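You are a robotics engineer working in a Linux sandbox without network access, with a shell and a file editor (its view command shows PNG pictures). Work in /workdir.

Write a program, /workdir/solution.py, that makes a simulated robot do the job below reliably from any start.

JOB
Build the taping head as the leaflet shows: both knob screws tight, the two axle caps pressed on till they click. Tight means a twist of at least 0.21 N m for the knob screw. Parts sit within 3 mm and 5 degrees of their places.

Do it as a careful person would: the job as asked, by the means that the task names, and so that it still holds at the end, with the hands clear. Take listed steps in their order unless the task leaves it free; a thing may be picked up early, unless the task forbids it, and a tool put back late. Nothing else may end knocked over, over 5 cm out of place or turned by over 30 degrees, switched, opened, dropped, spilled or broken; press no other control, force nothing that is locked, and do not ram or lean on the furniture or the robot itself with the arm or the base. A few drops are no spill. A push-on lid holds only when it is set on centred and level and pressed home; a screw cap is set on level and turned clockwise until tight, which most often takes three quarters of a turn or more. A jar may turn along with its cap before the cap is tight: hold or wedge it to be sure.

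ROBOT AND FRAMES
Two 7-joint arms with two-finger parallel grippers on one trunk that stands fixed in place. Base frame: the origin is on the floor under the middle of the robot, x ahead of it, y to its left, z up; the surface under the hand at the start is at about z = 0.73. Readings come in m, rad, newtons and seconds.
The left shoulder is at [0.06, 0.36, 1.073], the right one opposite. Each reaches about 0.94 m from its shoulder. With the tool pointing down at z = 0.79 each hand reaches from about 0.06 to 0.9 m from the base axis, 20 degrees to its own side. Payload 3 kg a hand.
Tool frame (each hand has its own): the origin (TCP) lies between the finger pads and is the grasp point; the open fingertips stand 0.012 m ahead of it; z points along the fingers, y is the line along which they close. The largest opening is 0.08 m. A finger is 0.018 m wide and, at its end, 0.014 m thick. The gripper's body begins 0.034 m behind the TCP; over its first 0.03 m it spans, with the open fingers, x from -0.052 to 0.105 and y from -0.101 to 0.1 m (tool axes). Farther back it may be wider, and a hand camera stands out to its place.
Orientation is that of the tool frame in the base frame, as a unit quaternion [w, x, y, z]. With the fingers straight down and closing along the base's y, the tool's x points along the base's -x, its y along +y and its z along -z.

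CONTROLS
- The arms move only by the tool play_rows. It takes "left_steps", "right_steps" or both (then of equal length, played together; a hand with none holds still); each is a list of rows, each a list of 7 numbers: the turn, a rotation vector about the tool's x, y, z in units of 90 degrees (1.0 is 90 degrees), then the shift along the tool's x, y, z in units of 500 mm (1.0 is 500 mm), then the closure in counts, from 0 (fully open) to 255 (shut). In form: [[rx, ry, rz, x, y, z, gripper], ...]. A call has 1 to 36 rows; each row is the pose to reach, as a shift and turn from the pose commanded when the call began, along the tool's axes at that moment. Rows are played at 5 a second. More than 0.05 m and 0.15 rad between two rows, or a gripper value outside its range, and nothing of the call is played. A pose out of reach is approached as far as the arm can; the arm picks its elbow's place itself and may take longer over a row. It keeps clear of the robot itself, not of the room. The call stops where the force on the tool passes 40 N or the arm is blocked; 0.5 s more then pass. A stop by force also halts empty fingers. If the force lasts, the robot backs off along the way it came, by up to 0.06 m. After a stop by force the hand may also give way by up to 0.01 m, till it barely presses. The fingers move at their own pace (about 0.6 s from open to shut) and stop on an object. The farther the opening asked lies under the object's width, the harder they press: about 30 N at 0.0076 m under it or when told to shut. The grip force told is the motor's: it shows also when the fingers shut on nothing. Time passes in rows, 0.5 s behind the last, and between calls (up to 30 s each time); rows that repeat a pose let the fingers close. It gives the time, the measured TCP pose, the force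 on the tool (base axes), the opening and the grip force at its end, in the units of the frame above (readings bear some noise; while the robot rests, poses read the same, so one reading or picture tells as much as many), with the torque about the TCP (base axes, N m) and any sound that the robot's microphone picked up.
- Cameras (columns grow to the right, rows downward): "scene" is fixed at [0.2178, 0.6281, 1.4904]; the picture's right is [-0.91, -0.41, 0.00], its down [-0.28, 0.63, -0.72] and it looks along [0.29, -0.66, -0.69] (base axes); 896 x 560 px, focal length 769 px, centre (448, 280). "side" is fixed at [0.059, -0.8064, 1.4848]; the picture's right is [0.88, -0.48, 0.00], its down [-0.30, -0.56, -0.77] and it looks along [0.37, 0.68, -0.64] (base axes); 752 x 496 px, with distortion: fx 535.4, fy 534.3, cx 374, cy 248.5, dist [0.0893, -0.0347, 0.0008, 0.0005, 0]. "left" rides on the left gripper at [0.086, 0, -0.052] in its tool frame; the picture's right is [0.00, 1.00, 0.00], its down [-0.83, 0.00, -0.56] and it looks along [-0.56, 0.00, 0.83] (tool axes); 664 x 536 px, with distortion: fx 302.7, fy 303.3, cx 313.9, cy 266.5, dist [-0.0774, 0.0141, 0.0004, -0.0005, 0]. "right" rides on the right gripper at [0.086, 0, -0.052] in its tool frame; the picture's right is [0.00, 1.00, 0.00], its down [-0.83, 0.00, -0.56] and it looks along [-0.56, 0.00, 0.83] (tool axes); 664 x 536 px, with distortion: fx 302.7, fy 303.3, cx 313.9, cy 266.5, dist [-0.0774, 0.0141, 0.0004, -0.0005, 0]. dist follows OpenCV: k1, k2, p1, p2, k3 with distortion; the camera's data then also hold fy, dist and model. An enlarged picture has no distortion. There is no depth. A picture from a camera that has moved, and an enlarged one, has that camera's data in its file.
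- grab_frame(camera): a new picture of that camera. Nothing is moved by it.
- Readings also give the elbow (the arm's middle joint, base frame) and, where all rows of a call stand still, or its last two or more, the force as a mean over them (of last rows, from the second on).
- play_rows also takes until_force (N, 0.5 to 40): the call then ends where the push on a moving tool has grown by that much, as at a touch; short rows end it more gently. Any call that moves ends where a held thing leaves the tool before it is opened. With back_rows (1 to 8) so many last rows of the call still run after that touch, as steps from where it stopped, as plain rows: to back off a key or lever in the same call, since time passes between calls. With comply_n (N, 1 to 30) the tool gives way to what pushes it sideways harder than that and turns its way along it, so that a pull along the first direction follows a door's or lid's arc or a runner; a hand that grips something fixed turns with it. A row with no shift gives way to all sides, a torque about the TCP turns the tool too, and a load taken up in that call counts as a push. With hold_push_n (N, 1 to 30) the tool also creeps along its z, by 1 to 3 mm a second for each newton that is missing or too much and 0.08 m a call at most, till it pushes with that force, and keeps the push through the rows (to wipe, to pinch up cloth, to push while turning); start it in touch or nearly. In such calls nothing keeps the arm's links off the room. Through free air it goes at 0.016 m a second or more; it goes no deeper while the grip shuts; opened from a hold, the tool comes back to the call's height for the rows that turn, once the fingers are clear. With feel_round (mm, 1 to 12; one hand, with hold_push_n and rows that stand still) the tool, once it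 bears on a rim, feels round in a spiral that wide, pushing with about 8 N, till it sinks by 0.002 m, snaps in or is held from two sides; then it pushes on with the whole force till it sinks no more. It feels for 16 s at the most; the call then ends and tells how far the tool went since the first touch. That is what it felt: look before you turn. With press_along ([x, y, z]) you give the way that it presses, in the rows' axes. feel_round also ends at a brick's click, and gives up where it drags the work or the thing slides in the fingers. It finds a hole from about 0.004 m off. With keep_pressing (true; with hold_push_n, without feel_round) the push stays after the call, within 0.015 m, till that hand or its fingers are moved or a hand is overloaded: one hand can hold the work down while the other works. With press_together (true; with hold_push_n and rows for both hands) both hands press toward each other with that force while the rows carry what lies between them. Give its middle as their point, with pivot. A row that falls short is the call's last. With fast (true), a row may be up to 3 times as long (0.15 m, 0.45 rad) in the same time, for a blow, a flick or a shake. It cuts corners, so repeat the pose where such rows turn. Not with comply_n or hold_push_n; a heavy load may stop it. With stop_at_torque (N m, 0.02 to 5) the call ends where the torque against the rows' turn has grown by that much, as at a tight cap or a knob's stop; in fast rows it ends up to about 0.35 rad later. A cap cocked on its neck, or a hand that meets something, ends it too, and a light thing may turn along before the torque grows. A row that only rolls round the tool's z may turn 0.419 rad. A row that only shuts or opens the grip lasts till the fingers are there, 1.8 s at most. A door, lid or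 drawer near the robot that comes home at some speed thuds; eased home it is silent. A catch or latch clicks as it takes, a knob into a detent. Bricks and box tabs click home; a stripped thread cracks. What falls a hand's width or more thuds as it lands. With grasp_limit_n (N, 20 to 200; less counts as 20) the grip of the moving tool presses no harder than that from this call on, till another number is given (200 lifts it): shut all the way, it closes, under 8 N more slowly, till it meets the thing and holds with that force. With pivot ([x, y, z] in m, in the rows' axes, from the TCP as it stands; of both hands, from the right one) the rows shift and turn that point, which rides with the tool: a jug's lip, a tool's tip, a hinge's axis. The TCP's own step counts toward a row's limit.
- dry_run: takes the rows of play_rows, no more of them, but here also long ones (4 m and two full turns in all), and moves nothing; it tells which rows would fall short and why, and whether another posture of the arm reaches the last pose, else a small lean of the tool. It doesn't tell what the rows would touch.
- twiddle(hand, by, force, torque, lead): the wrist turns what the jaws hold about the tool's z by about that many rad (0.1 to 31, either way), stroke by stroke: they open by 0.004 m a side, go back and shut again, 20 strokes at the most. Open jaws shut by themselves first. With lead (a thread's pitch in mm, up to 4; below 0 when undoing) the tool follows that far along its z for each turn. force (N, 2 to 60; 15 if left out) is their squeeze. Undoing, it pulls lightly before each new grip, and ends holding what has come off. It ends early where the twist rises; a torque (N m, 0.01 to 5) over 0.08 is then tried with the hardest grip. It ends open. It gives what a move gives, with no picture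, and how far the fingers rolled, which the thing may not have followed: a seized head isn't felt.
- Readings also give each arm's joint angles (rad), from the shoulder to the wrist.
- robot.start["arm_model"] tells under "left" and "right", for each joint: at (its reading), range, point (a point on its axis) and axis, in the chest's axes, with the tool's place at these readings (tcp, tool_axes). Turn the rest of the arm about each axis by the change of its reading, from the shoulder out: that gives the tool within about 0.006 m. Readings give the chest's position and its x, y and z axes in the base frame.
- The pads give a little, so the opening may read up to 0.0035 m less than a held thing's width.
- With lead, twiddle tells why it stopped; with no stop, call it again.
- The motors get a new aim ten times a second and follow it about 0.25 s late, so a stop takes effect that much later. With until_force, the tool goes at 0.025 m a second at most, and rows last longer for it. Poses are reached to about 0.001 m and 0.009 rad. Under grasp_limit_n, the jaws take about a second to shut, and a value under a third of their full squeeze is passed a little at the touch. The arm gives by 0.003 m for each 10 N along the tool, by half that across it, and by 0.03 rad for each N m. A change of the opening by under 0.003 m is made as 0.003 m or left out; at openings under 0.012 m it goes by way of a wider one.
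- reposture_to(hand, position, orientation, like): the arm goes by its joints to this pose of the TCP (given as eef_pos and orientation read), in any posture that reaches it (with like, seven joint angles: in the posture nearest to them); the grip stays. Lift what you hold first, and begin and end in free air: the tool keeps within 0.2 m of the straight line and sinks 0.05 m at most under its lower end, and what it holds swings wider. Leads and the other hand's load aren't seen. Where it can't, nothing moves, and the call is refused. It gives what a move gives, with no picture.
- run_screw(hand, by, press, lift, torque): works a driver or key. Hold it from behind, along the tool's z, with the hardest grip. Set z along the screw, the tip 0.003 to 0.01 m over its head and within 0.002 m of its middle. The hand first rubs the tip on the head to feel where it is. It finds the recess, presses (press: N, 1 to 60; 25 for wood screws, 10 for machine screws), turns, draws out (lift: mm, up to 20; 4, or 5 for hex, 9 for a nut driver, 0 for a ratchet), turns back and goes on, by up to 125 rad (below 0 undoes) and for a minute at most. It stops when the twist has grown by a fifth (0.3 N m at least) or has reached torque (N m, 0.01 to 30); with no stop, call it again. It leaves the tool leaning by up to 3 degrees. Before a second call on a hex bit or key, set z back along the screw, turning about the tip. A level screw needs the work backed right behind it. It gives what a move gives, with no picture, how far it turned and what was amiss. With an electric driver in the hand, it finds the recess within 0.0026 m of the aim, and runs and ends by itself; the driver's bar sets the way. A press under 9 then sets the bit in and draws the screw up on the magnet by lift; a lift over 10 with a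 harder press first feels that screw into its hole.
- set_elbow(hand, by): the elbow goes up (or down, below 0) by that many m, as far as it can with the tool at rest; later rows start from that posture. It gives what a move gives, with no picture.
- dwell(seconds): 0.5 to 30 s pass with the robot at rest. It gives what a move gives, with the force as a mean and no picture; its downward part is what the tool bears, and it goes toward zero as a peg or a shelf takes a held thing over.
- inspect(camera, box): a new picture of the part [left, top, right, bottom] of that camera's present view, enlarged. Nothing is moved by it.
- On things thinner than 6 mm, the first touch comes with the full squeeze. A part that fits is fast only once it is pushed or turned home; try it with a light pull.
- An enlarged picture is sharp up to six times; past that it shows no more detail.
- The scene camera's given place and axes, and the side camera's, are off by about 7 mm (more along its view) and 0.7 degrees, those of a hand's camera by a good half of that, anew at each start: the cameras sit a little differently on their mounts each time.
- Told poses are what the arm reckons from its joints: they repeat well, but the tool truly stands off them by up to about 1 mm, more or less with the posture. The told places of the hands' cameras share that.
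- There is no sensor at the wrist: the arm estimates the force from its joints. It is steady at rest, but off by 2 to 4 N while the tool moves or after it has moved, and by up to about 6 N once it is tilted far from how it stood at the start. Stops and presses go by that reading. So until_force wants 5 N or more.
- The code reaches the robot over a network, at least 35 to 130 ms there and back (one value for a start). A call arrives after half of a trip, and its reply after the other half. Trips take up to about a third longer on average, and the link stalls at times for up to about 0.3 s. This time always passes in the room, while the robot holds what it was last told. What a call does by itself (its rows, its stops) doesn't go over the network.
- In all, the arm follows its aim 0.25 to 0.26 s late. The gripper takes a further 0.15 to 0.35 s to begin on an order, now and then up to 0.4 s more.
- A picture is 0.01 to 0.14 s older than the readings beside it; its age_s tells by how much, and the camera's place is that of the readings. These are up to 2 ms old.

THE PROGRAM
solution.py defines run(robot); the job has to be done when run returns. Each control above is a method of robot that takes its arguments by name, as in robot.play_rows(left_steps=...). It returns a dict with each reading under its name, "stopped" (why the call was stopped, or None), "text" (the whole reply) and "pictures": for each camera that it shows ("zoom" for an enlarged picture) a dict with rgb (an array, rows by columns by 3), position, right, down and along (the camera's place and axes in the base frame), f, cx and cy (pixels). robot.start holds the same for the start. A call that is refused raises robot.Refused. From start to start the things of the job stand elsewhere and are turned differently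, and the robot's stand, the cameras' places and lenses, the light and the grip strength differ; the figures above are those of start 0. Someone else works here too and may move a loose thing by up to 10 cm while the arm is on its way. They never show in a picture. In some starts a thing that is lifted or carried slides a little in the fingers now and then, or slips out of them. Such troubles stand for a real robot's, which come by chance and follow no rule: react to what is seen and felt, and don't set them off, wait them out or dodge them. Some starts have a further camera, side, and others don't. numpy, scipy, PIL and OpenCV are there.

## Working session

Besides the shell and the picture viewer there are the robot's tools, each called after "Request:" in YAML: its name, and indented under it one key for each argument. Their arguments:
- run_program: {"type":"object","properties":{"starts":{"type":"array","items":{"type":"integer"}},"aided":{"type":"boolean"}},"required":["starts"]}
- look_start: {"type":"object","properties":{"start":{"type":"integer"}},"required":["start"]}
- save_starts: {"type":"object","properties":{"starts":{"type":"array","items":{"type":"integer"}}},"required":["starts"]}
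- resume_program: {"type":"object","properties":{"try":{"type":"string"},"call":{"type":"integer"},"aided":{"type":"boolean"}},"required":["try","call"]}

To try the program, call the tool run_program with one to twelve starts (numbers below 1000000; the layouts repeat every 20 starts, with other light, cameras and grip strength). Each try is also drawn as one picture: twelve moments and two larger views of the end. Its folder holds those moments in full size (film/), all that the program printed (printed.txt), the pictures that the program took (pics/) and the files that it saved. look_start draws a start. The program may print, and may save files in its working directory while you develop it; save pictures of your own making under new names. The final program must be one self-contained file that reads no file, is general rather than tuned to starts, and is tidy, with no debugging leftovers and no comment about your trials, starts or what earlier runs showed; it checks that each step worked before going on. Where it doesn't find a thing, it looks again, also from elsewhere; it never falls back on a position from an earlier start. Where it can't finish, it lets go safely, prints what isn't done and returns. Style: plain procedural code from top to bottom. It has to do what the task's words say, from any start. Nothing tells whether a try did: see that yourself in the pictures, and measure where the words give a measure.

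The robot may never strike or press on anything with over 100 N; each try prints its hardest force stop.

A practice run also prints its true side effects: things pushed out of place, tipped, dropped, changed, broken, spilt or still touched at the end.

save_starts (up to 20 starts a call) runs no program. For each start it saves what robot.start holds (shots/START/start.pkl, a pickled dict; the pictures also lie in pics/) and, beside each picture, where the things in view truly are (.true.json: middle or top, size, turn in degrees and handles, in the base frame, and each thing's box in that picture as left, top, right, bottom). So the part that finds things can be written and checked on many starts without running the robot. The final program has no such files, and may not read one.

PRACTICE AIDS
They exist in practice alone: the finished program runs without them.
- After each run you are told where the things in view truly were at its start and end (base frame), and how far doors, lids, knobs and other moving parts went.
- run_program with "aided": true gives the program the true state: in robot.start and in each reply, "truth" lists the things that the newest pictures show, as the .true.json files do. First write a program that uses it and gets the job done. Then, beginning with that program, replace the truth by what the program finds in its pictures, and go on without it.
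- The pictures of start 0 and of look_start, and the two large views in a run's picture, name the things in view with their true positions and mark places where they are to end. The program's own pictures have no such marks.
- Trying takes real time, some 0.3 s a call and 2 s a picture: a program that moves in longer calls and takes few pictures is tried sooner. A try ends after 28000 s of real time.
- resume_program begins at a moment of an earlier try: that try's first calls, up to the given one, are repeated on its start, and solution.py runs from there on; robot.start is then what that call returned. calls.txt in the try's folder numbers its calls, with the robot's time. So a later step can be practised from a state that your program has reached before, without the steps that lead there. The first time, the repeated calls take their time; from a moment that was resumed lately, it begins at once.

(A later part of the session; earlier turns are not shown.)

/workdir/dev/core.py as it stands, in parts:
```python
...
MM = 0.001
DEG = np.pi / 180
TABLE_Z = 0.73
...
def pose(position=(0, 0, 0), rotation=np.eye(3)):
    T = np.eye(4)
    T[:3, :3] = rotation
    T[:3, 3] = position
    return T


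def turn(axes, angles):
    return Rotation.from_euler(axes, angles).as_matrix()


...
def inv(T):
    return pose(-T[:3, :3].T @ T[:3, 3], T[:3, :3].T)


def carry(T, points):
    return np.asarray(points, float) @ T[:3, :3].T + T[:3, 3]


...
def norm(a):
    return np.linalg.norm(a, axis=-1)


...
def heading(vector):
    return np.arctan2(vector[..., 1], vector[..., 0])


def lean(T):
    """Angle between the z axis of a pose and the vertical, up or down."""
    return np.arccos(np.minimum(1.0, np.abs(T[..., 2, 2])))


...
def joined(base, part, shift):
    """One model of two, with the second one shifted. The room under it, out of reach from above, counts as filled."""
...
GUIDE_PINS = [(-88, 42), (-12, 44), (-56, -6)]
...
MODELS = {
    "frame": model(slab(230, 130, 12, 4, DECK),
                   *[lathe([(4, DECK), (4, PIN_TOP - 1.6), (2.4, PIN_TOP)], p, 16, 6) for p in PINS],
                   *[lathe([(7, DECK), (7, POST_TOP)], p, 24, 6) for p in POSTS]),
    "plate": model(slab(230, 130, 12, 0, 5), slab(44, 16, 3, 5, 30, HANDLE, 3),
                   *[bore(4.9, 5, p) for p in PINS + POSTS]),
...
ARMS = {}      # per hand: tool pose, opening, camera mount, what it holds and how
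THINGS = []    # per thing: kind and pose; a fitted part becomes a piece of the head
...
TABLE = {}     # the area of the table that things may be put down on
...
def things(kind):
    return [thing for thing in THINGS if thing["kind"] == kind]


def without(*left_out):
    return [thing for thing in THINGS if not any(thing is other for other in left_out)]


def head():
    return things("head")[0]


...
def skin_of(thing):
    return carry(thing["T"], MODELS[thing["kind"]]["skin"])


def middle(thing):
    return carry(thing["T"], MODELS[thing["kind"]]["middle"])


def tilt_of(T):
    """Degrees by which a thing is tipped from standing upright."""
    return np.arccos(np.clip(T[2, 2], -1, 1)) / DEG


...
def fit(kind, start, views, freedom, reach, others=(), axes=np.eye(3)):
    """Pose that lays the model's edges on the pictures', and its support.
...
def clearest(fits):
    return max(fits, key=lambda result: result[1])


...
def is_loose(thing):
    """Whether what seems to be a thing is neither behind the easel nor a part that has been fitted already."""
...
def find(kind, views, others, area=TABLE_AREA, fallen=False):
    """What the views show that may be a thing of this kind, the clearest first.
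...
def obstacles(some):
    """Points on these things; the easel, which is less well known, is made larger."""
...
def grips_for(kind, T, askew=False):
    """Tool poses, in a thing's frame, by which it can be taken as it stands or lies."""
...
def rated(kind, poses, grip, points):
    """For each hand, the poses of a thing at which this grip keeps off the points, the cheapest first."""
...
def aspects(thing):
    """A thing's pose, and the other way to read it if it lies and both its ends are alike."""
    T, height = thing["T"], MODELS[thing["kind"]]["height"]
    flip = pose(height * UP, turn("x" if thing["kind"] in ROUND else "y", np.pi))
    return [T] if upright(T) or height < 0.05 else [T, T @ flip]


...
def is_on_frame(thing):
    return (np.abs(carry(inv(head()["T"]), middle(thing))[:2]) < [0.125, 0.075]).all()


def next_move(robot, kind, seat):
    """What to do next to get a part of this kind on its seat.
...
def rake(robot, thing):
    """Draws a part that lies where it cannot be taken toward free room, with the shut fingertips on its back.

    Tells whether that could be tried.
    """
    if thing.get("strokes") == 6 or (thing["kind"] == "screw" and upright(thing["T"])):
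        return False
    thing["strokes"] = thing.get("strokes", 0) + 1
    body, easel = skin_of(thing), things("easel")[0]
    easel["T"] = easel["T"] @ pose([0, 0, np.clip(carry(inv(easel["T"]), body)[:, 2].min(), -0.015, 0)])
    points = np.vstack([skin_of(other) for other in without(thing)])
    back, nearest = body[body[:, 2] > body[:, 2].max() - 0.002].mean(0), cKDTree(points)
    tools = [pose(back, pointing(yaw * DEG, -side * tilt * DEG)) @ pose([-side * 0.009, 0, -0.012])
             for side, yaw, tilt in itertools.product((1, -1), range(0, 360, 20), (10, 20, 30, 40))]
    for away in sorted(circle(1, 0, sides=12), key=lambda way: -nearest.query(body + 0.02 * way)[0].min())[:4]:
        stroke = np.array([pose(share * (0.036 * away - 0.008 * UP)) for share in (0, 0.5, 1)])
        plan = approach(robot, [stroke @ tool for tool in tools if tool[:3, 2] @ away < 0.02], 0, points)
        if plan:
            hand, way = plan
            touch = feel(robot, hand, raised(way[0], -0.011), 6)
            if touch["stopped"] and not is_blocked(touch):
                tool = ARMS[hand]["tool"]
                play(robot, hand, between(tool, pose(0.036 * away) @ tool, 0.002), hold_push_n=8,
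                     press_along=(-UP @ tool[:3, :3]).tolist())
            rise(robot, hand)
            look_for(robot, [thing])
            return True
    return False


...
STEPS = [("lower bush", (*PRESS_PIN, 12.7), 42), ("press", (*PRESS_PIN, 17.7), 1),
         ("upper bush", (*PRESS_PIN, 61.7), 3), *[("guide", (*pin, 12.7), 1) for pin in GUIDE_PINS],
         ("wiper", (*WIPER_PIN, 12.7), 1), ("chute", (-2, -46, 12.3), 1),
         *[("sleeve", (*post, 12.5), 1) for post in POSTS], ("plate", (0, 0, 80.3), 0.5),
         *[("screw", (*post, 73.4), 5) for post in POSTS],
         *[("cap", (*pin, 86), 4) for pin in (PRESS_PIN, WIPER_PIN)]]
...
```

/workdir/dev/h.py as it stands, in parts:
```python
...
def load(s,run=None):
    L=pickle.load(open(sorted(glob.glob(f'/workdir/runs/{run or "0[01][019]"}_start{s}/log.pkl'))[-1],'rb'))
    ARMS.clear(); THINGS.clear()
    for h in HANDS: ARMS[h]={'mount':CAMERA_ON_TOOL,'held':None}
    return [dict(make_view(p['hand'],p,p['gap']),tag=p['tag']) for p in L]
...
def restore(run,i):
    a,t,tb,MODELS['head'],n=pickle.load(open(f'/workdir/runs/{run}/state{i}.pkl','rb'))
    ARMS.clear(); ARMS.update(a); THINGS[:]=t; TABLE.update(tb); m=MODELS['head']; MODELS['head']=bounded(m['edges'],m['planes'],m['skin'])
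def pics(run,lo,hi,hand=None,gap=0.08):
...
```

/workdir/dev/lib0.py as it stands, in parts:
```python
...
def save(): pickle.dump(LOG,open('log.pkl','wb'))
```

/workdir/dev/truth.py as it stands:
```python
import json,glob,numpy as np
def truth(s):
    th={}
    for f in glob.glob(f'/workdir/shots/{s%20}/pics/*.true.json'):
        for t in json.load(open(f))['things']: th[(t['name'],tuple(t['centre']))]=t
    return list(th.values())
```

```bash
cd /workdir && sed -n 480,526p solution.py; sed -n 605,668p solution.py; sed -n 716,752p solution.py; sed -n 1260,1402p solution.py
```

```text
# ------------------------------------------------------------ finding things

HUES = {"red": (4, 12), "orange": (32, 8), "yellow": (46, 6), "green": (139, 25), "blue": (227, 20)}
CELL = 2 * MM
TABLE_AREA = np.array([[0.14, -0.80], [1.10, 0.70]])

# The ways each kind can rest: its tilt, its spin about its own axis, the colour and outline
# of the patch that marks it from above, and in how many ways it may be turned for one such patch.
RESTS = {
    "head": [(0, 0, "blue", rounded(230, 130, 12, DECK), 2), (0, 0, "black", rounded(44, 16, 3, 110, HANDLE), 2)],
    "block": [(0, 0, "black", rounded(108, 44, 4, BLOCK_TOP), 1)],
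    "plate": [(0, 0, "black", rounded(44, 16, 3, 30, HANDLE), 2)],
    "press": [(0, 0, "black", circle(24, 57), 1), (90, 0, "black", rounded(57, 48, 1, 24), 4)],
    "wiper": [(0, 0, "red", circle(17, 66), 1), (90, 0, "red", rounded(66, 34, 1, 17), 1)],
    "chute": [(0, 0, "green", rounded(58, 18, 4, 66), 2), (90, 0, "green", rounded(66, 18, 4, 55), 2),
              *[(90, spin, "green", rounded(66, 58, 1, 12), 4) for spin in (90, -90)]],
    "sleeve": [(0, 0, "dark", circle(7.5, 67), 1), (90, 0, "light", rounded(66, 12, 1, 20), 1)],
    "guide": [(0, 0, "dark", circle(4.5, 65), 1), (90, 0, "light", rounded(66, 22, 1, 14), 1)],
    "upper bush": [(0, 0, "orange", circle(15, 18), 1), (61.5, 0, "orange", circle(12, 12), 8),
                   (180, 0, "orange", circle(15, 5), 1)],
    "lower bush": [(0, 0, "orange", circle(15, 5), 1), (118.5, 0, "orange", circle(12, 12), 8),
                   (180, 0, "orange", circle(15, 18), 1)],
    "screw": [(65.5, 0, "red", circle(13, 16, (9, 0)), 8), (90, 0, "red", circle(12, 14, (11, 0)), 8),
              (180, 0, "red", circle(14, 10), 1)],
    "cap": [(0, 0, "yellow", circle(9, 12), 1), (90, 0, "yellow", circle(9, 9), 8),
            (180, 0, "yellow", circle(9, 12), 1)],
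}


def resting(kind, tilt, position, yaw, spin=0, level=TABLE_Z):
    """Pose of a thing that rests on a level face with this tilt."""
    shape, R = MODELS[kind], turn("YZ", [tilt * DEG, spin * DEG])
    shift = -R[:, 2] * shape["middle"][2]
    shift[2] = -(shape["edges"][:, :3] @ R[2]).min() if tilt else 0
    return pose([*position[:2], level], turn("z", yaw)) @ pose(shift, R)


def leaning_plate(tilt, spin):
    """How the plate rests with one edge on the table and the other on something else."""
    handle = carry(resting("plate", tilt, (0, 0), 0, spin, 0), rounded(44, 16, 3, 30, HANDLE) * MM) / MM
    return tilt, spin, "black", handle, 2


LEANING_PLATE = [leaning_plate(tilt, spin) for tilts, spins in (((12, 24), (0, 180)), ((16, 32, 48), (90, -90)))
                 for tilt in tilts for spin in spins]


def best_views(views, point, count=4):
    """The views that show a point from nearest by."""
    seeing = [v for v in views if not covered(point[None], v, [])[0]]
    return sorted(seeing, key=lambda v: norm(camera(v)[:3, 3] - point))[:count]


def is_loose(thing):
    """Whether what seems to be a thing is neither behind the easel nor a part that has been fitted already."""
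    for easel in things("easel"):
        _, across, out = carry(inv(easel["T"]), middle(thing))
        if out < 0 and abs(across) < 0.206:
            return False
    for built in things("head"):
        core = carry(inv(built["T"]), 0.6 * skin_of(thing) + 0.4 * middle(thing))
        fitted = MODELS["head"]["planes"][len(MODELS["frame"]["planes"]):]
        if sum((core @ planes[:, :3].T < planes[:, 3]).all(1).mean() for planes in fitted) > 0.3:
            return False
    return True


def floors(others, area):
    """Where a thing may have come to rest, as level and area: the table, and the flat tops of other things."""
    tops = {"block": [BLOCK_TOP], "plate": [5], "head": [PLATE_TOP] if is_covered() else [DECK, POST_TOP, PIN_TOP]}
    found = [(TABLE_Z, area)]
    for thing in others:
        points = skin_of(thing)[:, :2]
        if (points.max(0) > area[0]).all() and (points.min(0) < area[1]).all():
            bounds = np.array([points.min(0) - 0.03, points.max(0) + 0.03])
            found += [(TABLE_Z + top * MM, bounds) for top in tops.get(thing["kind"], ())]
    return found


def block_holes():
    """The poses of a screw in the free holes of the block."""
    stands = [block["T"] @ pose(np.array([*hole, BLOCK_TOP - SHANK]) * MM)
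              for block in things("block") for hole in BLOCK_HOLES]
    return [T for T in stands if all(norm(screw["T"][:3, 3] - T[:3, 3]) > 0.01 for screw in things("screw"))]


def find(kind, views, others, area=TABLE_AREA, fallen=False):
    """What the views show that may be a thing of this kind, the clearest first.

    A fallen thing may rest in any way, on something else too, or lean.
    """
    rests, places, patches = RESTS[kind][:1], [(TABLE_Z, area)], []
    manners = [((8, 8, 0.15, 0.1, 0.1, 20), 6, 0)]
    if kind == "head":
        rests = [RESTS[kind][is_covered()]]
    elif fallen:
        rests, places = RESTS[kind], floors(others, area)
        patches = [(0.8, [T]) for T in block_holes() if kind == "screw"]
        manners.append(((10, 10, 10, 20, 20, 20), 10, 0.2))
        for rest in LEANING_PLATE if kind == "plate" else []:
            patches += guesses(kind, rest, views, TABLE_Z, area, others, 8)
    for rest, (level, area) in itertools.product(rests, places):
        patches += guesses(kind, rest, views, level, area, others, 12 if level == TABLE_Z else 2)
    found = []
    for (match, starts), (freedom, reach, handicap) in itertools.product(patches, manners):
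        near = best_views(views, carry(starts[0], MODELS[kind]["middle"]))
        T, share = clearest(fit(kind, start, near, freedom, reach, others) for start in starts)
        found.append({"kind": kind, "T": T, "share": share, "score": share + match - handicap})
    found = [thing for thing in found if thing["share"] > 0.3 and thing["score"] > 0.7 and is_loose(thing)]
    return sorted(found, key=lambda thing: -thing["score"])


SHOULDER = {"left": np.array([0.06, 0.36, 1.073]), "right": np.array([0.06, -0.36, 1.073])}
SIDE = {"left": 1, "right": -1}
OTHER = {"left": "right", "right": "left"}
PARKED = {hand: pose([0.34, SIDE[hand] * 0.66, 1.04], pointing(0)) for hand in HANDS}
FULL_OPENING = 0.08
CLEAR_Z = TABLE_Z + 0.13
# Balls that fill the forearm: share of the way from the wrist to the elbow, offset along the wrist's axis, radius.
FOREARM = np.array([(0, 0, 0.06), (0, 0.08, 0.06), (0.18, 0.085, 0.04), (0.35, 0.07, 0.04), (0.55, 0, 0.06)])
CORNERS = np.array(list(itertools.product((0, 1), repeat=3)))


def read_arms(reply):
    for hand, arm in ARMS.items():
        w, x, y, z = reply[hand + "_orientation"]
        arm["told"] = pose(reply[hand + "_eef_pos"], Rotation.from_quat([x, y, z, w]).as_matrix())
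        arm["tool"] = arm["told"] @ arm["trim"]
        arm["opening"] = reply[hand + "_finger_gap"]
        arm["elbow"], arm["roll"] = np.array(reply[hand + "_elbow"]), reply[hand + "_joint angles"][6]
    SOUNDS.extend(re.findall(r"heard: (.*)", reply.get("text", "")))
    follow()
    return reply


def set_up(robot):
    for state in (ARMS, THINGS, SOUNDS, MISSES):
        state.clear()
    MODELS["head"] = MODELS["frame"]
    for hand in HANDS:
        picture = robot.start["pictures"][hand]
        ARMS[hand] = {"closure": 0, "mount": CAMERA_ON_TOOL, "held": None, "trim": np.eye(4),
                      "K": intrinsics(picture), "dist": np.asarray(picture.get("dist", np.zeros(5)), float),
                      "size": np.array(picture["rgb"].shape[1::-1])}
    read_arms(robot.start)


def mid_yaw(hand, position):


def measure_thing(view, thing, reach=4):
    """Measures a thing that stands or lies about where it was. Tells whether it is there."""
    kind, others = thing["kind"], without(thing)
    fair, good = (0.55, 0.7) if kind in ("head", "block") else (0.7, 0.82)
    floor = min(TABLE_Z - 0.002, skin_of(thing)[:, 2].min())
    for rocking in (4, 0.1) if lean(thing["T"]) > 2 * DEG else (0.1,):
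        freedom = (5, 5, 2, 0.2, 0.2, 3) if kind == "head" else (5, 5, 0.5, rocking, rocking, 8)
        T, share = fit(kind, thing["T"], [view], freedom, reach, others)
        if carry(T, MODELS[kind]["skin"])[:, 2].min() > floor:
            break
    if share < good:
        starts = [pose([x, y, 0]) @ thing["T"] for x, y in itertools.product((0, -0.005, 0.005), repeat=2)]
        beside, better = clearest(fit(kind, start, [view], freedom, 3, others) for start in starts)
        if better >= good:
            T, share = beside, better
    if share >= fair:
        thing["T"] = T
    return share >= fair


def is_there(robot, hand, thing, reach=4):
    return measure_thing(look(robot, hand, skin_of(thing)), thing, reach)


def measure_grip(robot, hand):
    """Sees whether the held thing has slid or turned in the fingers, and by how much."""
    arm = ARMS[hand]
    thing = arm["held"]
    kind, T, axes = thing["kind"], thing["T"], arm["tool"][:3, :3]
    views = [look(robot, hand, skin_of(thing))]
    T, share = fit(kind, T, views, (0.3, 0.3, 0.3, 0.2, 0.2, 0.2), 1, (), axes)
    if share < 0.9:
        starts = [raised(T, -drop) for drop in (0, 0.005, 0.01, 0.015)]
        for freedom in ((1, 0.3, 4, 0.3, 0.5, 0.3), (3, 0.5, 4, 1, 8, 1)):
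            moved, better = clearest(fit(kind, start, views, freedom, 3, (), axes) for start in starts)
            if better > max(0.6, share + 0.08):
                T, share = moved, better
    if share > 0.6:
        arm["grip"] = inv(T) @ arm["tool"]
        follow()


def shows(view, thing):
    """Whether most of a thing ought to be seen in a view."""
    return covered(skin_of(thing), view, without(thing)).mean() < 0.4


def gone(views, spot, least):
    """The things round a spot that should show in the views and have less support; nudged ones are noted anew."""
    lost = []
    for thing in without(*things("easel"), *things("block")):
        if thing.get("sure") or norm(skin_of(thing)[:, :2] - spot[:2]).min() > 0.22:
            continue
        seeing = [view for view in views if shows(view, thing)]
        if not seeing:
            continue
        T, share = fit(thing["kind"], thing["T"], seeing, (3, 3, 0.5, 0.1, 0.1, 3), 3, without(thing))
        if share < least:
            lost.append(thing)
        elif share > 0.65 and norm((T - thing["T"])[:3, 3]) > 0.003:
            thing["T"] = T
    return lost


def survey(robot, yaw):
    """Pictures of the whole table from both hands."""
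    views = []
    for hand in HANDS:
        make_room(robot, hand)
        for x, y in LOOKOUTS:
            lookout = pose([x, SIDE[hand] * y - 0.04, 1.0], pointing(SIDE[hand] * yaw, 15 * DEG))
            if travel(robot, hand, aloft(lookout, boxes_of(hand), LOOKOUT_Z)):
                views.append(look(robot, hand))
    return views


def free_hand(point):
    """The empty hand that is best placed to look at a point."""
    empty = [hand for hand in HANDS if not ARMS[hand]["held"]]
    return min(empty, key=lambda hand: norm(point - SHOULDER[hand]) + 0.15 * is_parked(hand))


def views_round(robot, hand, point, turns, points=None):
    """Pictures from over a point, with the hand turned and tilted in these ways."""
    make_room(robot, hand)
    out = (point - SHOULDER[hand])[:2]
    over = np.r_[SHOULDER[hand][:2] + unit(out) * np.clip(norm(out), 0.33, 0.68), TABLE_Z + 0.25]
    boxes, solids = boxes_of(hand), obstacles(things("easel"))
    for yaw, tilt in turns:
        T = pose(over, pointing(mid_yaw(hand, over) + SIDE[hand] * yaw * DEG, tilt * DEG))
        if clearance(T, boxes, solids) < 0.02:
            T = aloft(T, boxes, LOOKOUT_Z)
        if travel(robot, hand, T):
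            yield look(robot, hand, points)


def confirmed(robot, candidates, count, certain):
    """Up to so many of the candidates; those that score less than certain are looked at closely first."""
    chosen, doubts = [], 0
    for thing in candidates:
        if len(chosen) == count or doubts == count + 5:
            break
        if any(norm(middle(thing) - middle(other)) < 0.015 for other in without(*things("head")) + chosen):
            continue
        if thing["score"] < certain:
            doubts += 1
            spot = middle(thing)
            views = views_round(robot, free_hand(spot), spot, [(0, 0), (90, 0)], skin_of(thing))
            if not any(measure_thing(view, thing, 5) for view in views):
                continue
        chosen.append(thing)
    return chosen


def trace(robot, thing, views, area):
    """Finds a lost thing in the views; where it does not show, they are added to from all over the table."""
    for yaw in (*SURVEY_YAWS, None):
        for found in confirmed(robot, find(thing["kind"], views, THINGS, area, True) if views else [], 1, np.inf):
            thing.update(sure=norm(middle(found) - middle(thing)) < 0.005, T=found["T"])
            return
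        if yaw and thing["kind"] != "plate" and tip_frame(robot):
            views.clear()
        if yaw is not None:
            views += survey(robot, yaw)
            area = TABLE_AREA
    raise Trouble(f"the {NAMES[thing['kind']]} was not found again")


def look_for(robot, lost):
    """Finds things again, and any that they have knocked rather than only hidden."""
    spot = middle(lost[0])
    THINGS[:] = without(*lost)
    views = list(views_round(robot, free_hand(spot), spot, [(100, 5), (0, 5), (-100, 5)]))
    knocked = gone(views, spot, 0.5)
    THINGS[:] = without(*knocked)
    for k, thing in sorted(enumerate(lost + knocked), key=lambda entry: entry[1]["kind"] != "head"):
        if k < len(lost) or any(shows(view, thing) for view in views):
            trace(robot, thing, views, spot[:2] + [[-0.24], [0.24]] if len(views) <= 3 else TABLE_AREA)
        THINGS.append(thing)
```

```bash
cd /workdir && python -c "
from PIL import Image
import glob
fs=sorted(glob.glob('runs/064_start328/pics/*.png'))
fs=[f for f in fs if 220<=int(f.split('/')[-1][:3])<=245]
print(fs)
W=Image.new('RGB',(4*440,3*355))
for i,f in enumerate(fs[:12]):
    W.paste(Image.open(f).convert('RGB').resize((440,355)),((i%4)*440,(i//4)*355))
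W.save('/tmp/m328.png')
"
```

```text
['runs/064_start328/pics/220_zoom.png', 'runs/064_start328/pics/221_zoom.png', 'runs/064_start328/pics/222_zoom.png', 'runs/064_start328/pics/225_left.png', 'runs/064_start328/pics/229_left.png', 'runs/064_start328/pics/232_left.png', 'runs/064_start328/pics/236_zoom.png', 'runs/064_start328/pics/242_left.png', 'runs/064_start328/pics/243_zoom.png', 'runs/064_start328/pics/245_zoom.png']
```

View /tmp/m328.png

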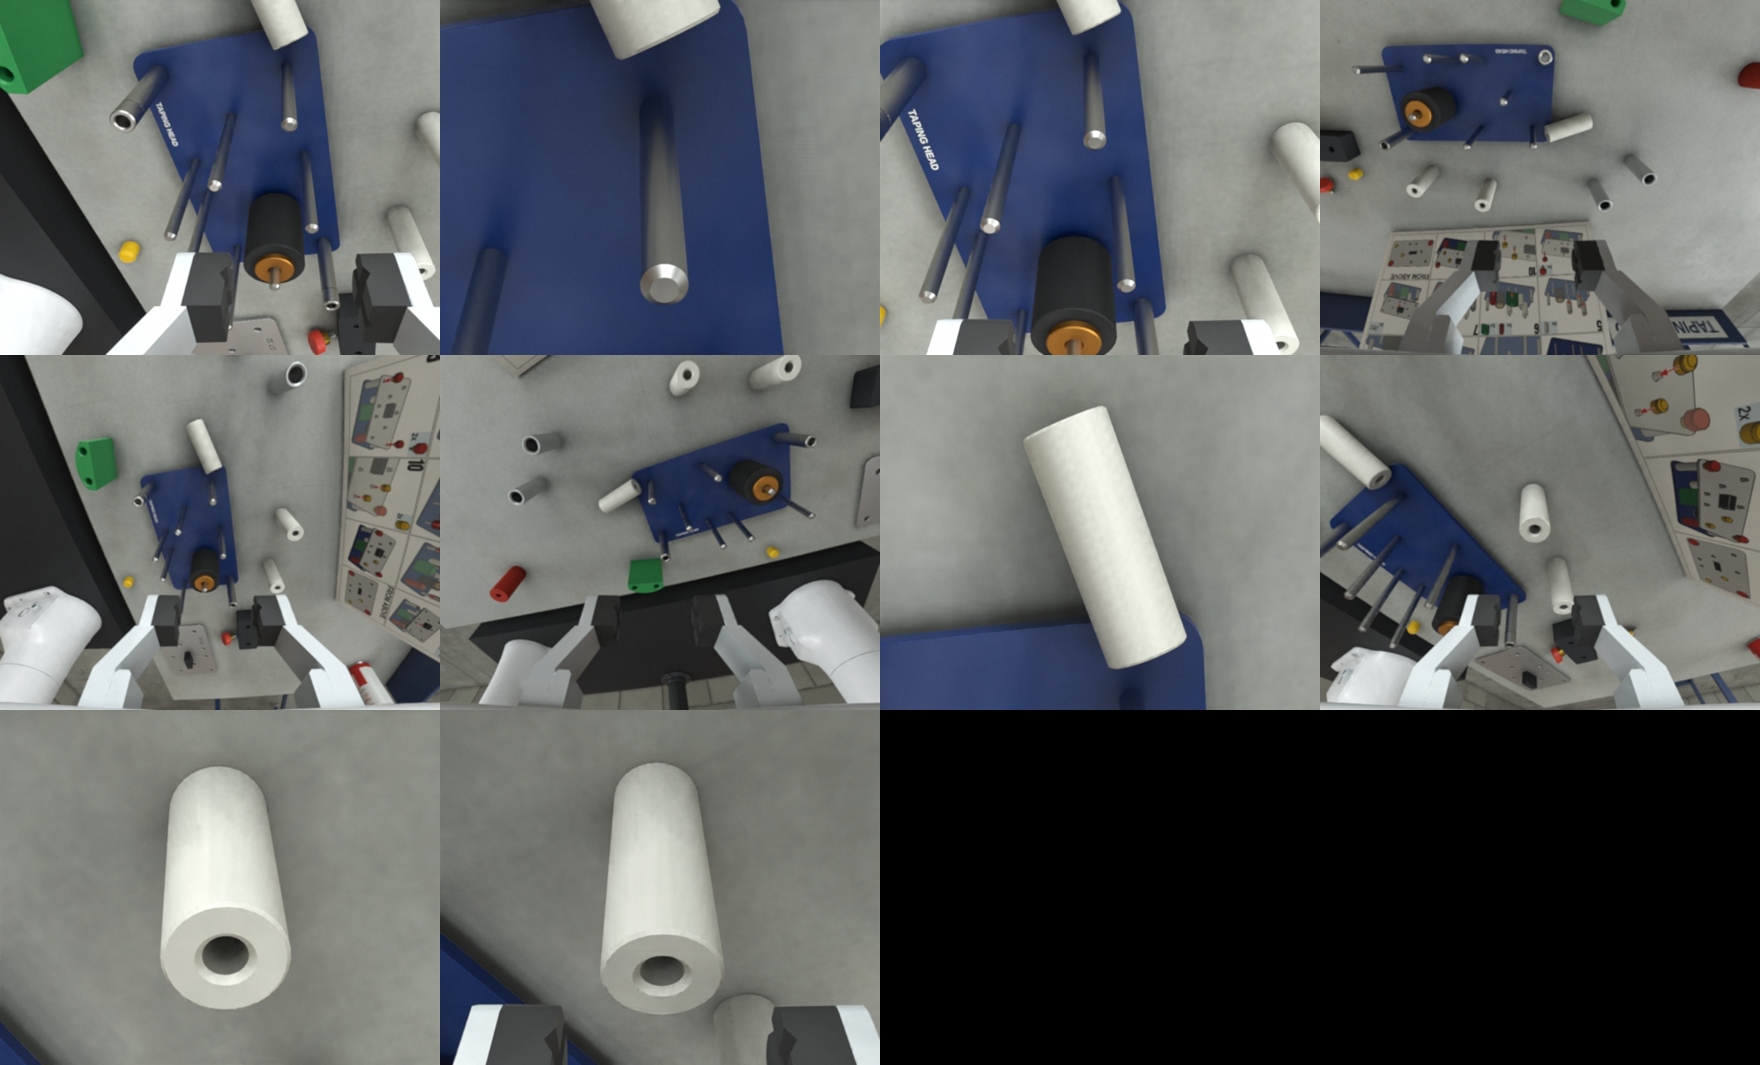

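```bash
cd /workdir/dev && cat t81.py; echo ------; cat t80.py | head -60; echo -----; cat build.py; sed -n 984,995p ../solution.py; grep -n "" ../runs/064_start328/calls.txt | sed -n 186,215p; cat ../runs/064_start328/pics/236_zoom.json
```

```text
from h import *
for n in (4,5):
    restore('061_start299',n)
    tube=[t for t in things('guide') if not upright(t['T'])][0]
    H=head()['T']; points=np.vstack([skin_of(o) for o in without(tube)]); body=skin_of(tube)
    back=body[body[:,2]>body[:,2].max()-0.002].mean(0); axis=tube['T'][:3,2]
    boxes=hand_boxes(0)
    for off in (-0.028,-0.02,0,0.02,0.028):
        res=[]
        for side,yaw,tilt in itertools.product((1,-1),range(0,360,10),(10,20,30,40,50,60)):
            tool=pose(back+off*axis,pointing(yaw*DEG,-side*tilt*DEG))@pose([-side*0.009,0,-0.012])
            if room_cost(raised(tool,-0.004),boxes,points)==np.inf: continue
            for sg in (1,-1):
                way=np.array([pose(s*(0.036*sg*axis-0.008*UP)) for s in (0,.5,1)])@tool
                room=max(room_cost(T,boxes,points) for T in way)
                if room<np.inf and lowest(way,boxes).min()>TABLE_Z+MM:
                    c=min((room+arm_cost(h,way).max(),h) for h in HANDS)
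                    res.append((round(c[0],1),c[1],side,yaw,tilt,sg,round(float(tool[:3,2]@axis*sg),2)))
        print(n,off,len(res),sorted(res)[:4])
------
from h import *
import core, time
def load(n):
    a,t,tb,MODELS["head"],_=pickle.load(open(f"/workdir/runs/061_start299/state{n}.pkl","rb")); ARMS.update(a); THINGS[:]=t; TABLE.update(tb)
src=open('/workdir/dev/core.py').read()
import inspect
g0=inspect.getsource(core.grips_for)
for n in (4,5,99):
    load(n)
    tube=[t for t in things('guide') if not upright(t['T'])][0]
    print(n,(inv(head()['T'])@tube['T'])[:3,2:].T.round(3))
    for tilts in ("(0, -20, 20, 40)","(0, -20, 20, 40, 50, 60)"):
        exec(g0.replace("(0, -20, 20, 40)",tilts),core.__dict__)
        pts=obstacles(without(tube)); out=[]
        for T in aspects(tube):
            for grip in core.grips_for('guide',T,True):
                for hand,c in rated('guide',[T],grip,pts).items():
                    if c: out.append((round(c[0][0],1),hand,round(lean(T@grip)/DEG),round(heading((T@grip)[:2,2])/DEG)))
        print('  ',tilts,sorted(out)[:6])
-----
import sys,glob
core=''.join(open(f).read() for f in sorted(glob.glob('/workdir/src/*.py')))
open('/workdir/dev/core.py','w').write(core)
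extra=''.join('\n'+(open('/workdir/dev/'+f).read() if f.endswith('.py') else f+'\n') for f in sys.argv[1:])
open('/workdir/solution.py','w').write(core+extra)
    park(robot, OTHER[hand])


# ---------------------------------------------------------------- planning

# How each kind is held: the point that the pads' ends close on, and the height
# on it that the fingertips have to stay above.
HOLDS = {"guide": ((0, 0, 51), 0), "wiper": ((0, 0, 51), 0), "press": ((0, 0, 44), 0), "sleeve": ((0, 0, 53), 0),
         "chute": ((0, 1.5, 51), 0), "plate": ((0, -2, 15), 8), "lower bush": ((0, 0, 12), 6.5),
         "upper bush": ((0, 0, 16), 10.5), "screw": ((0, 0, 27), 16), "cap": ((0, 0, 8), 2.5)}
JAW_PLAY = 0.012
ROUND = set(HOLDS) - {"chute", "plate"}
186:186 279.1 s dry_run
187:187 282.1 s play_rows
188:188 283.7 s dwell
189:189 284.9 s play_rows
190:190 286.3 s play_rows
191:191 286.4 s inspect
192:192 286.7 s inspect
193:193 286.9 s inspect
194:194 287.9 s dry_run
195:195 292.4 s play_rows
196:196 292.5 s grab_frame
197:197 292.7 s dry_run
198:198 297.3 s play_rows
199:199 297.4 s grab_frame
200:200 297.5 s dry_run
201:201 302.1 s play_rows
202:202 302.2 s grab_frame
203:203 308.8 s dry_run
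204:204 313.6 s play_rows
205:205 313.7 s inspect
206:206 315.3 s dry_run
207:207 315.4 s dry_run
208:208 316.2 s play_rows
209:209 316.3 s dry_run
210:210 318.7 s play_rows
211:211 318.8 s grab_frame
212:212 319.1 s inspect
213:213 321.0 s play_rows
214:214 321.1 s inspect
215:215 322.1 s play_rows
{"position": [0.4199, 0.0477, 1.0326], "right": [0.9983, -0.0589, -0.0006], "down": [-0.0484, -0.8263, 0.5611], "along": [-0.0336, -0.5601, -0.8277], "f": 1516.5, "cx": 315.5, "cy": 749.1, "age_s": 0.037}
```

```bash
cd /workdir/dev && cat h.py; python - <<'E'
import pickle
L=pickle.load(open('layouts.pkl','rb'))
print(type(L), list(L)[:25] if isinstance(L,dict) else len(L))
x=L[8]
print(type(x))
import numpy as np
np.set_printoptions(precision=3,suppress=True)
try:
    for t in x: print(t if not isinstance(t,dict) else (t['kind'],t['T'][:3,3],np.degrees(np.arctan2(t['T'][1,0],t['T'][0,0]))))
except Exception as e: print(e)
E
sed -n 1417,1443p ../solution.py; head -30 t71.py
```

```text
import sys,glob,pickle,time; sys.path.insert(0,'/workdir/dev')
import core; from core import *
from truth import truth
np.set_printoptions(precision=3,suppress=True,linewidth=170)
KIND={'head frame':'frame','spacer sleeve':'sleeve','guide roller':'guide','wiper roller':'wiper','press roller':'press','flanged bush':'lower bush','tape chute':'chute','cover plate':'plate','knob screw':'screw','axle cap':'cap'}
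def load(s,run=None):
    L=pickle.load(open(sorted(glob.glob(f'/workdir/runs/{run or "0[01][019]"}_start{s}/log.pkl'))[-1],'rb'))
    ARMS.clear(); THINGS.clear()
    for h in HANDS: ARMS[h]={'mount':CAMERA_ON_TOOL,'held':None}
    return [dict(make_view(p['hand'],p,p['gap']),tag=p['tag']) for p in L]
def overlay(view,things,scale=1):
    im=np.clip(view['image'][:,:,::-1],0,255).astype(np.uint8); im=cv2.resize(im,None,fx=scale,fy=scale,interpolation=cv2.INTER_CUBIC)
    for t in things:
        e=visible_edges(t['kind'],t['T'],view,[o for o in things if o is not t])
        for u,v in project(view,carry(t['T'],e[:,:3])): cv2.circle(im,(int(((u+.5)*scale-.5)*16),int(((v+.5)*scale-.5)*16)),12,(255,0,255),-1,cv2.LINE_AA,4)
    return im
def sheet(ims,cols,name='/workdir/dev/v.png',sc=1):
    ims=list(ims)
    while len(ims)%cols: ims.append(np.zeros_like(ims[0]))
    o=np.vstack([np.hstack(ims[i:i+cols]) for i in range(0,len(ims),cols)])
    cv2.imwrite(name,cv2.resize(o,None,fx=sc,fy=sc,interpolation=cv2.INTER_AREA))
import json,os
def restore(run,i):
    a,t,tb,MODELS['head'],n=pickle.load(open(f'/workdir/runs/{run}/state{i}.pkl','rb'))
    ARMS.clear(); ARMS.update(a); THINGS[:]=t; TABLE.update(tb); m=MODELS['head']; MODELS['head']=bounded(m['edges'],m['planes'],m['skin'])
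def pics(run,lo,hi,hand=None,gap=0.08):
    out=[]
    for f in sorted(glob.glob(f'/workdir/runs/{run}/pics/*.png'),key=lambda f:int(os.path.basename(f).split('_')[0])):
        n,c=os.path.basename(f)[:-4].split('_')[:2]
        if lo<=int(n)<=hi and (c in HANDS or (c=='zoom' and hand)):
            p=json.load(open(f[:-4]+'.json')); p['rgb']=cv2.imread(f)[:,:,::-1]
            out.append(dict(make_view(c if c in HANDS else hand,p,gap),n=int(n)))
    return out
<class 'dict'> [0, 1, 2, 3, 4, 5, 6, 7, 8, 9, 10, 11, 12, 13, 14, 15, 16, 17, 18, 19]
<class 'dict'>
E
H
B
P
parts
area
def missing():
    return [kind for kind, count in {"head": 1, "easel": 1, **KIT}.items() if len(things(kind)) < count]


def take_stock(robot):
    """Finds the frame, the easel and all the parts."""
    views = []
    for yaw in SURVEY_YAWS:
        views += survey(robot, yaw)
        if not things("easel"):
            THINGS.extend(find_easel(views))
        if not things("head"):
            THINGS.extend(find("head", views, THINGS)[:1])
            if not things("head"):
                continue
            set_cameras(robot)
        for kind, count in KIT.items():
            if len(things(kind)) < count:
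                candidates = find(kind, views, THINGS, fallen=yaw != 0)
                THINGS.extend(confirmed(robot, candidates, count - len(things(kind)), 1.15))
        if not missing():
            easel = skin_of(things("easel")[0])
            near, far, centre = obstacles(THINGS)[:, 0].min() + 0.03, easel[:, 0].min(), easel[:, 1].mean()
            TABLE["area"] = np.array([[near, centre - 0.54], [far + 0.02, centre + 0.54]])
            return
    raise Trouble(f"the {NAMES[missing()[0]]} was not found")

from h import *
import copy
core.in_reach=lambda *a: True
core.make_room=lambda *a: None
core.is_parked=lambda h: False
core.rake=lambda *a: False
core.shift_head=lambda *a: False
core.tip_frame=lambda *a: False
def cost(th,hand,tool,goals):
    grip=inv(th['T'])@tool; P=obstacles(without(th))
    a=rated(th['kind'],[th['T']],grip,P)[hand][0][0]; b=rated(th['kind'],goals,grip,P)[hand][0]
    return a+b[0],b[1],grip
def take(robot,hand,thing,grip):
    core.LAST=(thing,grip); return True
def set_aside(robot,hand):
    t,grip=core.LAST
    goals=block_holes() if t['kind']=='screw' else []
    r=rated(t['kind'],goals,grip,obstacles(without(t)))[hand] if goals else []
    r=r or rated(t['kind'],free_places(t,as_it_rests(t)),grip,obstacles(without(t)))[hand]
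    t['T']=r[0][1]; OUT.append('early-'+t['kind'])
core.take=take; core.set_aside=set_aside
L=pickle.load(open('layouts.pkl','rb'))
runs={int(d.split('start')[1])%20:os.path.basename(d) for d in sorted(glob.glob('/workdir/runs/04[78]_start*'))}
pool={True:[],False:[]}
for s,l in L.items():
    for k,c,_ in l['parts']:
        if k!='plate': pool[k in('screw','cap')].append((c[:2]-l['H'][:2,3]))
def make(seed):
    g=np.random.default_rng(seed); s=int(g.integers(20)); restore(runs[s],0); l=L[s]
    H,E=head(),things('easel')[0]
```

```bash
cd /workdir/dev && cat > t90.py <<'E'
from h import *
import copy
def scene():
    d=[x for x in sorted(glob.glob('/workdir/runs/04[78]_start*')) if int(x.split('start')[1])%20==8][-1]
    restore(os.path.basename(d),0)
    MODELS['head']=MODELS['frame']
    V=pics('064_start328',225,232)
    H=head()
    T,sh=clearest(fit('head',H['T'],V,(10,10,2,.2,.2,8),8,[]) for _ in range(1)); H['T']=T
    return V,sh
V,sh=scene()
print('head',head()['T'][:3,3],heading(head()['T'][:3,0])/DEG,sh)
for t in THINGS: print(t['kind'],middle(t))
core.THINGS[:]=[t for t in THINGS if t['kind'] not in('guide','press','lower bush','upper bush')]
for kind,place,_ in STEPS[:3]: MODELS['head']=joined(MODELS['head'],MODELS[kind],np.array(place)*MM)
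F=find('guide',V,THINGS,np.array([[0.2,-0.2],[0.6,0.15]]),True)
for f in F[:6]: print(middle(f),tilt_of(f['T']),heading(f['T'][:3,2])/DEG,f['score'])
tube=[f for f in F if norm(middle(f)[:2]-[0.415,-0.039])<0.01][0]
THINGS.append(tube)
pickle.dump((ARMS,THINGS,TABLE,MODELS['head'],0),open('/workdir/runs/064_start328/state0.pkl','wb'))
for kind,place,_ in STEPS[3:5]: MODELS['head']=joined(MODELS['head'],MODELS[kind],np.array(place)*MM)
pickle.dump((ARMS,THINGS,TABLE,MODELS['head'],0),open('/workdir/runs/064_start328/state1.pkl','wb'))
for n in (0,1):
    restore('064_start328',n); tube=things('guide')[0]
    print(n,'in head',carry(inv(head()['T']),middle(tube)),is_on_frame(tube))
    pts=obstacles(without(tube))
    for T in aspects(tube):
        out=[]
        for grip in grips_for('guide',T,True):
            for hand,c in rated('guide',[T],grip,pts).items():
                if c: out.append((round(c[0][0],1),hand,round(lean(T@grip)/DEG),round(heading((T@grip)[:2,2])/DEG),round(lean(grip)/DEG)))
        print(tilt_of(T),heading(T[:3,2])/DEG,sorted(out)[:10])
E
time python t90.py
```

```text
head [ 0.382 -0.182  0.734] -87.38474550214792 0.3703860840050912
easel [ 0.71  -0.16   0.861]
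head [ 0.383 -0.182  0.784]
block [ 0.465 -0.439  0.745]
plate [ 0.307 -0.539  0.745]
press [0.307 0.038 0.759]
wiper [0.32  0.222 0.763]
chute [ 0.27  -0.036  0.763]
sleeve [0.516 0.026 0.764]
sleeve [0.467 0.079 0.764]
guide [0.598 0.15  0.764]
guide [ 0.511 -0.26   0.763]
guide [ 0.53  -0.159  0.764]
upper bush [0.241 0.115 0.739]
lower bush [0.434 0.014 0.739]
screw [ 0.424 -0.469  0.74 ]
screw [ 0.555 -0.473  0.74 ]
cap [ 0.523 -0.403  0.738]
cap [ 0.293 -0.313  0.738]
[0.518 0.029 0.763] 0.019089641641724695 85.41424303635362 1.2929114340102836
[0.467 0.082 0.763] 0.008163127228510383 142.68620890458547 1.1238257690524378
[ 0.414 -0.033  0.742] 90.0082802038722 105.54990776516549 1.0148995468693394
[0.517 0.028 0.761] 0.5691811185740699 37.77234245708876 0.954302926439988
[0.466 0.081 0.763] 1.8782593764165325 65.51826287663152 0.9057869161384693
[ 0.535 -0.16   0.763] 0.029305875717753792 -24.82905811238402 0.819554414657446
0 in head [-0.147  0.039  0.008] False
90.0082802038722 105.54990776516549 [(np.float64(2.2), 'left', 0, -89, 90), (np.float64(4.0), 'right', 20, -104, 73), (np.float64(4.7), 'left', 0, -104, 90), (np.float64(4.7), 'right', 20, -119, 76), (np.float64(5.2), 'left', 20, -104, 73), (np.float64(5.5), 'right', 0, 76, 90), (np.float64(5.9), 'right', 0, 61, 90), (np.float64(7.1), 'left', 20, -119, 76), (np.float64(8.3), 'left', 0, 61, 90)]
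89.99171979612778 -74.4500922348345 [(np.float64(4.2), 'left', 20, -89, 71), (np.float64(6.9), 'right', 40, -104, 56)]
1 in head [-0.147  0.039  0.008] False
90.0082802038722 105.54990776516549 [(np.float64(2.2), 'left', 0, -89, 90), (np.float64(4.0), 'right', 20, -104, 73), (np.float64(4.7), 'left', 0, -104, 90), (np.float64(4.7), 'right', 20, -119, 76), (np.float64(5.2), 'left', 20, -104, 73), (np.float64(5.9), 'right', 0, 61, 90), (np.float64(7.1), 'left', 20, -119, 76), (np.float64(8.3), 'left', 0, 61, 90)]
89.99171979612778 -74.4500922348345 [(np.float64(6.9), 'right', 40, -104, 56)]
real	0m5.373s
user	0m5.290s
sys	0m0.109s
```

```bash
cd /workdir/dev && cat > t91.py <<'E'
from h import *
import copy, inspect, sys
from multiprocessing import Pool
core.in_reach=lambda *a: True
core.make_room=lambda *a: None
core.is_parked=lambda h: False
core.rake=lambda *a: False
core.shift_head=lambda *a: False
core.tip_frame=lambda *a: False
src=inspect.getsource(core.options)
def job(a):
    n,pitch,new=a
    exec(src.replace("< 10)","< 25)") if new else src,core.__dict__)
    restore('064_start328',n); head()['T'][2,3]=TABLE_Z
    tube=things('guide')[0]
    R=turn("ZY",[105.5*DEG,(90+pitch)*DEG])
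    tube['T']=pose(np.array([0.415,-0.039,0.749 if pitch else 0.742])-0.033*R[:,2],R)
    t0=time.time()
    try:
        th,hand,tool,goals,host=next_move(None,'guide',pose(np.array([*GUIDE_PINS[2],13.7])*MM))
        r=(th['kind'],hand,round(lean(tool)/DEG),round(tilt_of(goals[0])),host and host['kind'])
    except Trouble as e: r=str(e)
    return a,r,round(time.time()-t0,1)
with Pool(8) as p:
    for r in p.map(job,list(itertools.product((0,1),(0,13,17),(0,1))),1): print(r)
E
time python t91.py; nproc
```

```text
((0, 0, 0), ('guide', 'left', 0, 90, None), 14.8)
((0, 0, 1), ('guide', 'left', 0, 90, None), 15.5)
((0, 13, 0), ('sleeve', 'right', 0, 0, None), 17.7)
((0, 13, 1), ('guide', 'left', 0, 90, None), 14.8)
((0, 17, 0), ('sleeve', 'right', 0, 0, None), 17.4)
((0, 17, 1), ('guide', 'right', 20, 90, None), 14.8)
((1, 0, 0), ('guide', 'left', 0, 90, None), 16.5)
((1, 0, 1), ('guide', 'left', 0, 90, None), 16.5)
((1, 13, 0), ('sleeve', 'right', 0, 0, None), 10.0)
((1, 13, 1), ('guide', 'right', 20, 90, None), 9.0)
((1, 17, 0), ('sleeve', 'right', 0, 0, None), 10.0)
((1, 17, 1), ('guide', 'right', 20, 90, None), 8.4)
2
real	0m25.558s
user	0m49.814s
sys	0m0.183s
```

```bash
cd /workdir/dev && cat > t92.py <<'E'
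from h import *
import copy, inspect, sys
from multiprocessing import Pool
core.in_reach=lambda *a: True
core.make_room=lambda *a: None
core.is_parked=lambda h: False
core.set_jaws=lambda *a,**k: None
core.hover=lambda *a: True
core.move=lambda *a,**k: None
class Got(Exception): pass
def feel(*a,**k): raise Got
core.feel=feel
rsrc=inspect.getsource(core.rake)
runs={int(d.split('start')[1])%20:os.path.basename(d) for d in sorted(glob.glob('/workdir/runs/04[78]_start*'))}
def can(tube,askew):
    pts=obstacles(without(tube))
    for T in aspects(tube):
        for grip in grips_for(tube['kind'],T,askew):
            if any(rated(tube['kind'],[T],grip,pts).values()): return True
    return False
def rakes(tube,mid):
    s=rsrc
    if mid: s=s.replace("back, nearest = body[body[:, 2] > body[:, 2].max() - 0.002].mean(0), cKDTree(points)",
       "back, nearest = middle(thing)+[0,0,MODELS[thing['kind']]['skin'][:,0].max()], cKDTree(points)")
    exec(s,core.__dict__)
    try: core.rake(None,tube); return False
    except Got: return True
def job(seed):
    g=np.random.default_rng(seed); restore(runs[int(g.integers(20))],0); MODELS['head']=MODELS['frame']
    n=int(g.choice([3,4,5,6,8,9])); kind=STEPS[n][0]
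    for k,place,_ in STEPS[:n]:
        MODELS['head']=joined(MODELS['head'],MODELS[k],np.array(place)*MM); THINGS[:]=without(things(k)[0])
    tube=things(kind)[0]; r=MODELS[kind]['skin'][:,0].max(); H=head()['T']
    for _ in range(200):
        if g.random()<0.36: s=g.choice([-1,1]); e=np.array([s*0.115,g.uniform(-.06,.06)]); b=0 if s>0 else np.pi
        else: s=g.choice([-1,1]); e=np.array([g.uniform(-.11,.11),s*0.065]); b=s*np.pi/2
        b+=g.uniform(-50,50)*DEG; out=g.uniform(0.036,0.06); p=np.arcsin(0.012/out)
        axis=np.array([-np.cos(b)*np.cos(p),-np.sin(b)*np.cos(p),np.sin(p)])
        R=turn("ZY",[b+np.pi,np.pi/2-p])
        low=np.r_[e,0.012]-out*axis
        tube['T']=H@pose(low-R[:,0]*r,R)
        others=np.vstack([skin_of(o) for o in without(tube)]); others=others[others[:,2]>TABLE_Z+0.017]
        if cKDTree(others).query(skin_of(tube))[0].min()>0.002 and is_loose(tube): break
    old,new=can(tube,False),can(tube,True)
    rk=(None,None) if new else (rakes(tube,0),rakes(tube,1))
    return seed,kind,n,round(tilt_of(tube['T'])),bool(is_on_frame(tube)),old,new,rk
t0=time.time(); R=[]
with Pool(2) as p:
    for r in p.imap_unordered(job,range(400)):
        R.append(r)
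        if time.time()-t0>75: break
print(len(R),'old',sum(r[5] for r in R),'new',sum(r[6] for r in R))
for r in R:
    if not r[6]: print(r)
E
time python t92.py
```

```text
400 old 277 new 366
(5, 'sleeve', 8, 78, False, False, False, (False, True))
(18, 'guide', 5, 71, True, False, False, (False, False))
(25, 'guide', 3, 73, True, False, False, (False, False))
(37, 'sleeve', 8, 75, False, False, False, (False, True))
(36, 'guide', 4, 72, True, False, False, (False, False))
(41, 'sleeve', 9, 74, False, False, False, (False, False))
(54, 'guide', 4, 75, False, False, False, (True, True))
(56, 'sleeve', 8, 73, False, False, False, (False, True))
(75, 'guide', 4, 77, False, False, False, (True, True))
(84, 'sleeve', 8, 78, False, False, False, (False, True))
(95, 'wiper', 6, 74, False, False, False, (True, True))
(107, 'wiper', 6, 71, True, False, False, (True, True))
(112, 'guide', 3, 75, False, False, False, (True, True))
(116, 'guide', 4, 76, False, False, False, (False, True))
(127, 'guide', 3, 76, False, False, False, (False, True))
(153, 'sleeve', 9, 75, False, False, False, (False, True))
(165, 'guide', 5, 78, False, False, False, (False, True))
(168, 'guide', 4, 75, False, False, False, (True, True))
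(181, 'sleeve', 8, 76, False, False, False, (False, True))
(215, 'sleeve', 9, 74, True, False, False, (True, True))
(230, 'guide', 3, 78, False, False, False, (True, True))
(226, 'sleeve', 8, 76, False, False, False, (False, False))
(253, 'guide', 4, 77, False, False, False, (False, False))
(259, 'wiper', 6, 78, False, False, False, (True, True))
(270, 'guide', 5, 73, True, False, False, (False, True))
(268, 'sleeve', 9, 77, False, False, False, (False, False))
(284, 'wiper', 6, 76, False, False, False, (False, True))
(289, 'sleeve', 9, 74, True, False, False, (False, False))
(317, 'sleeve', 9, 74, False, False, False, (False, True))
(326, 'guide', 3, 77, False, False, False, (False, True))
(336, 'sleeve', 9, 77, False, False, False, (False, True))
(339, 'guide', 4, 76, False, False, False, (False, True))
(347, 'guide', 4, 78, False, False, False, (False, False))
(348, 'guide', 4, 71, True, False, False, (False, False))
real	1m12.687s
user	2m22.527s
sys	0m0.459s
```

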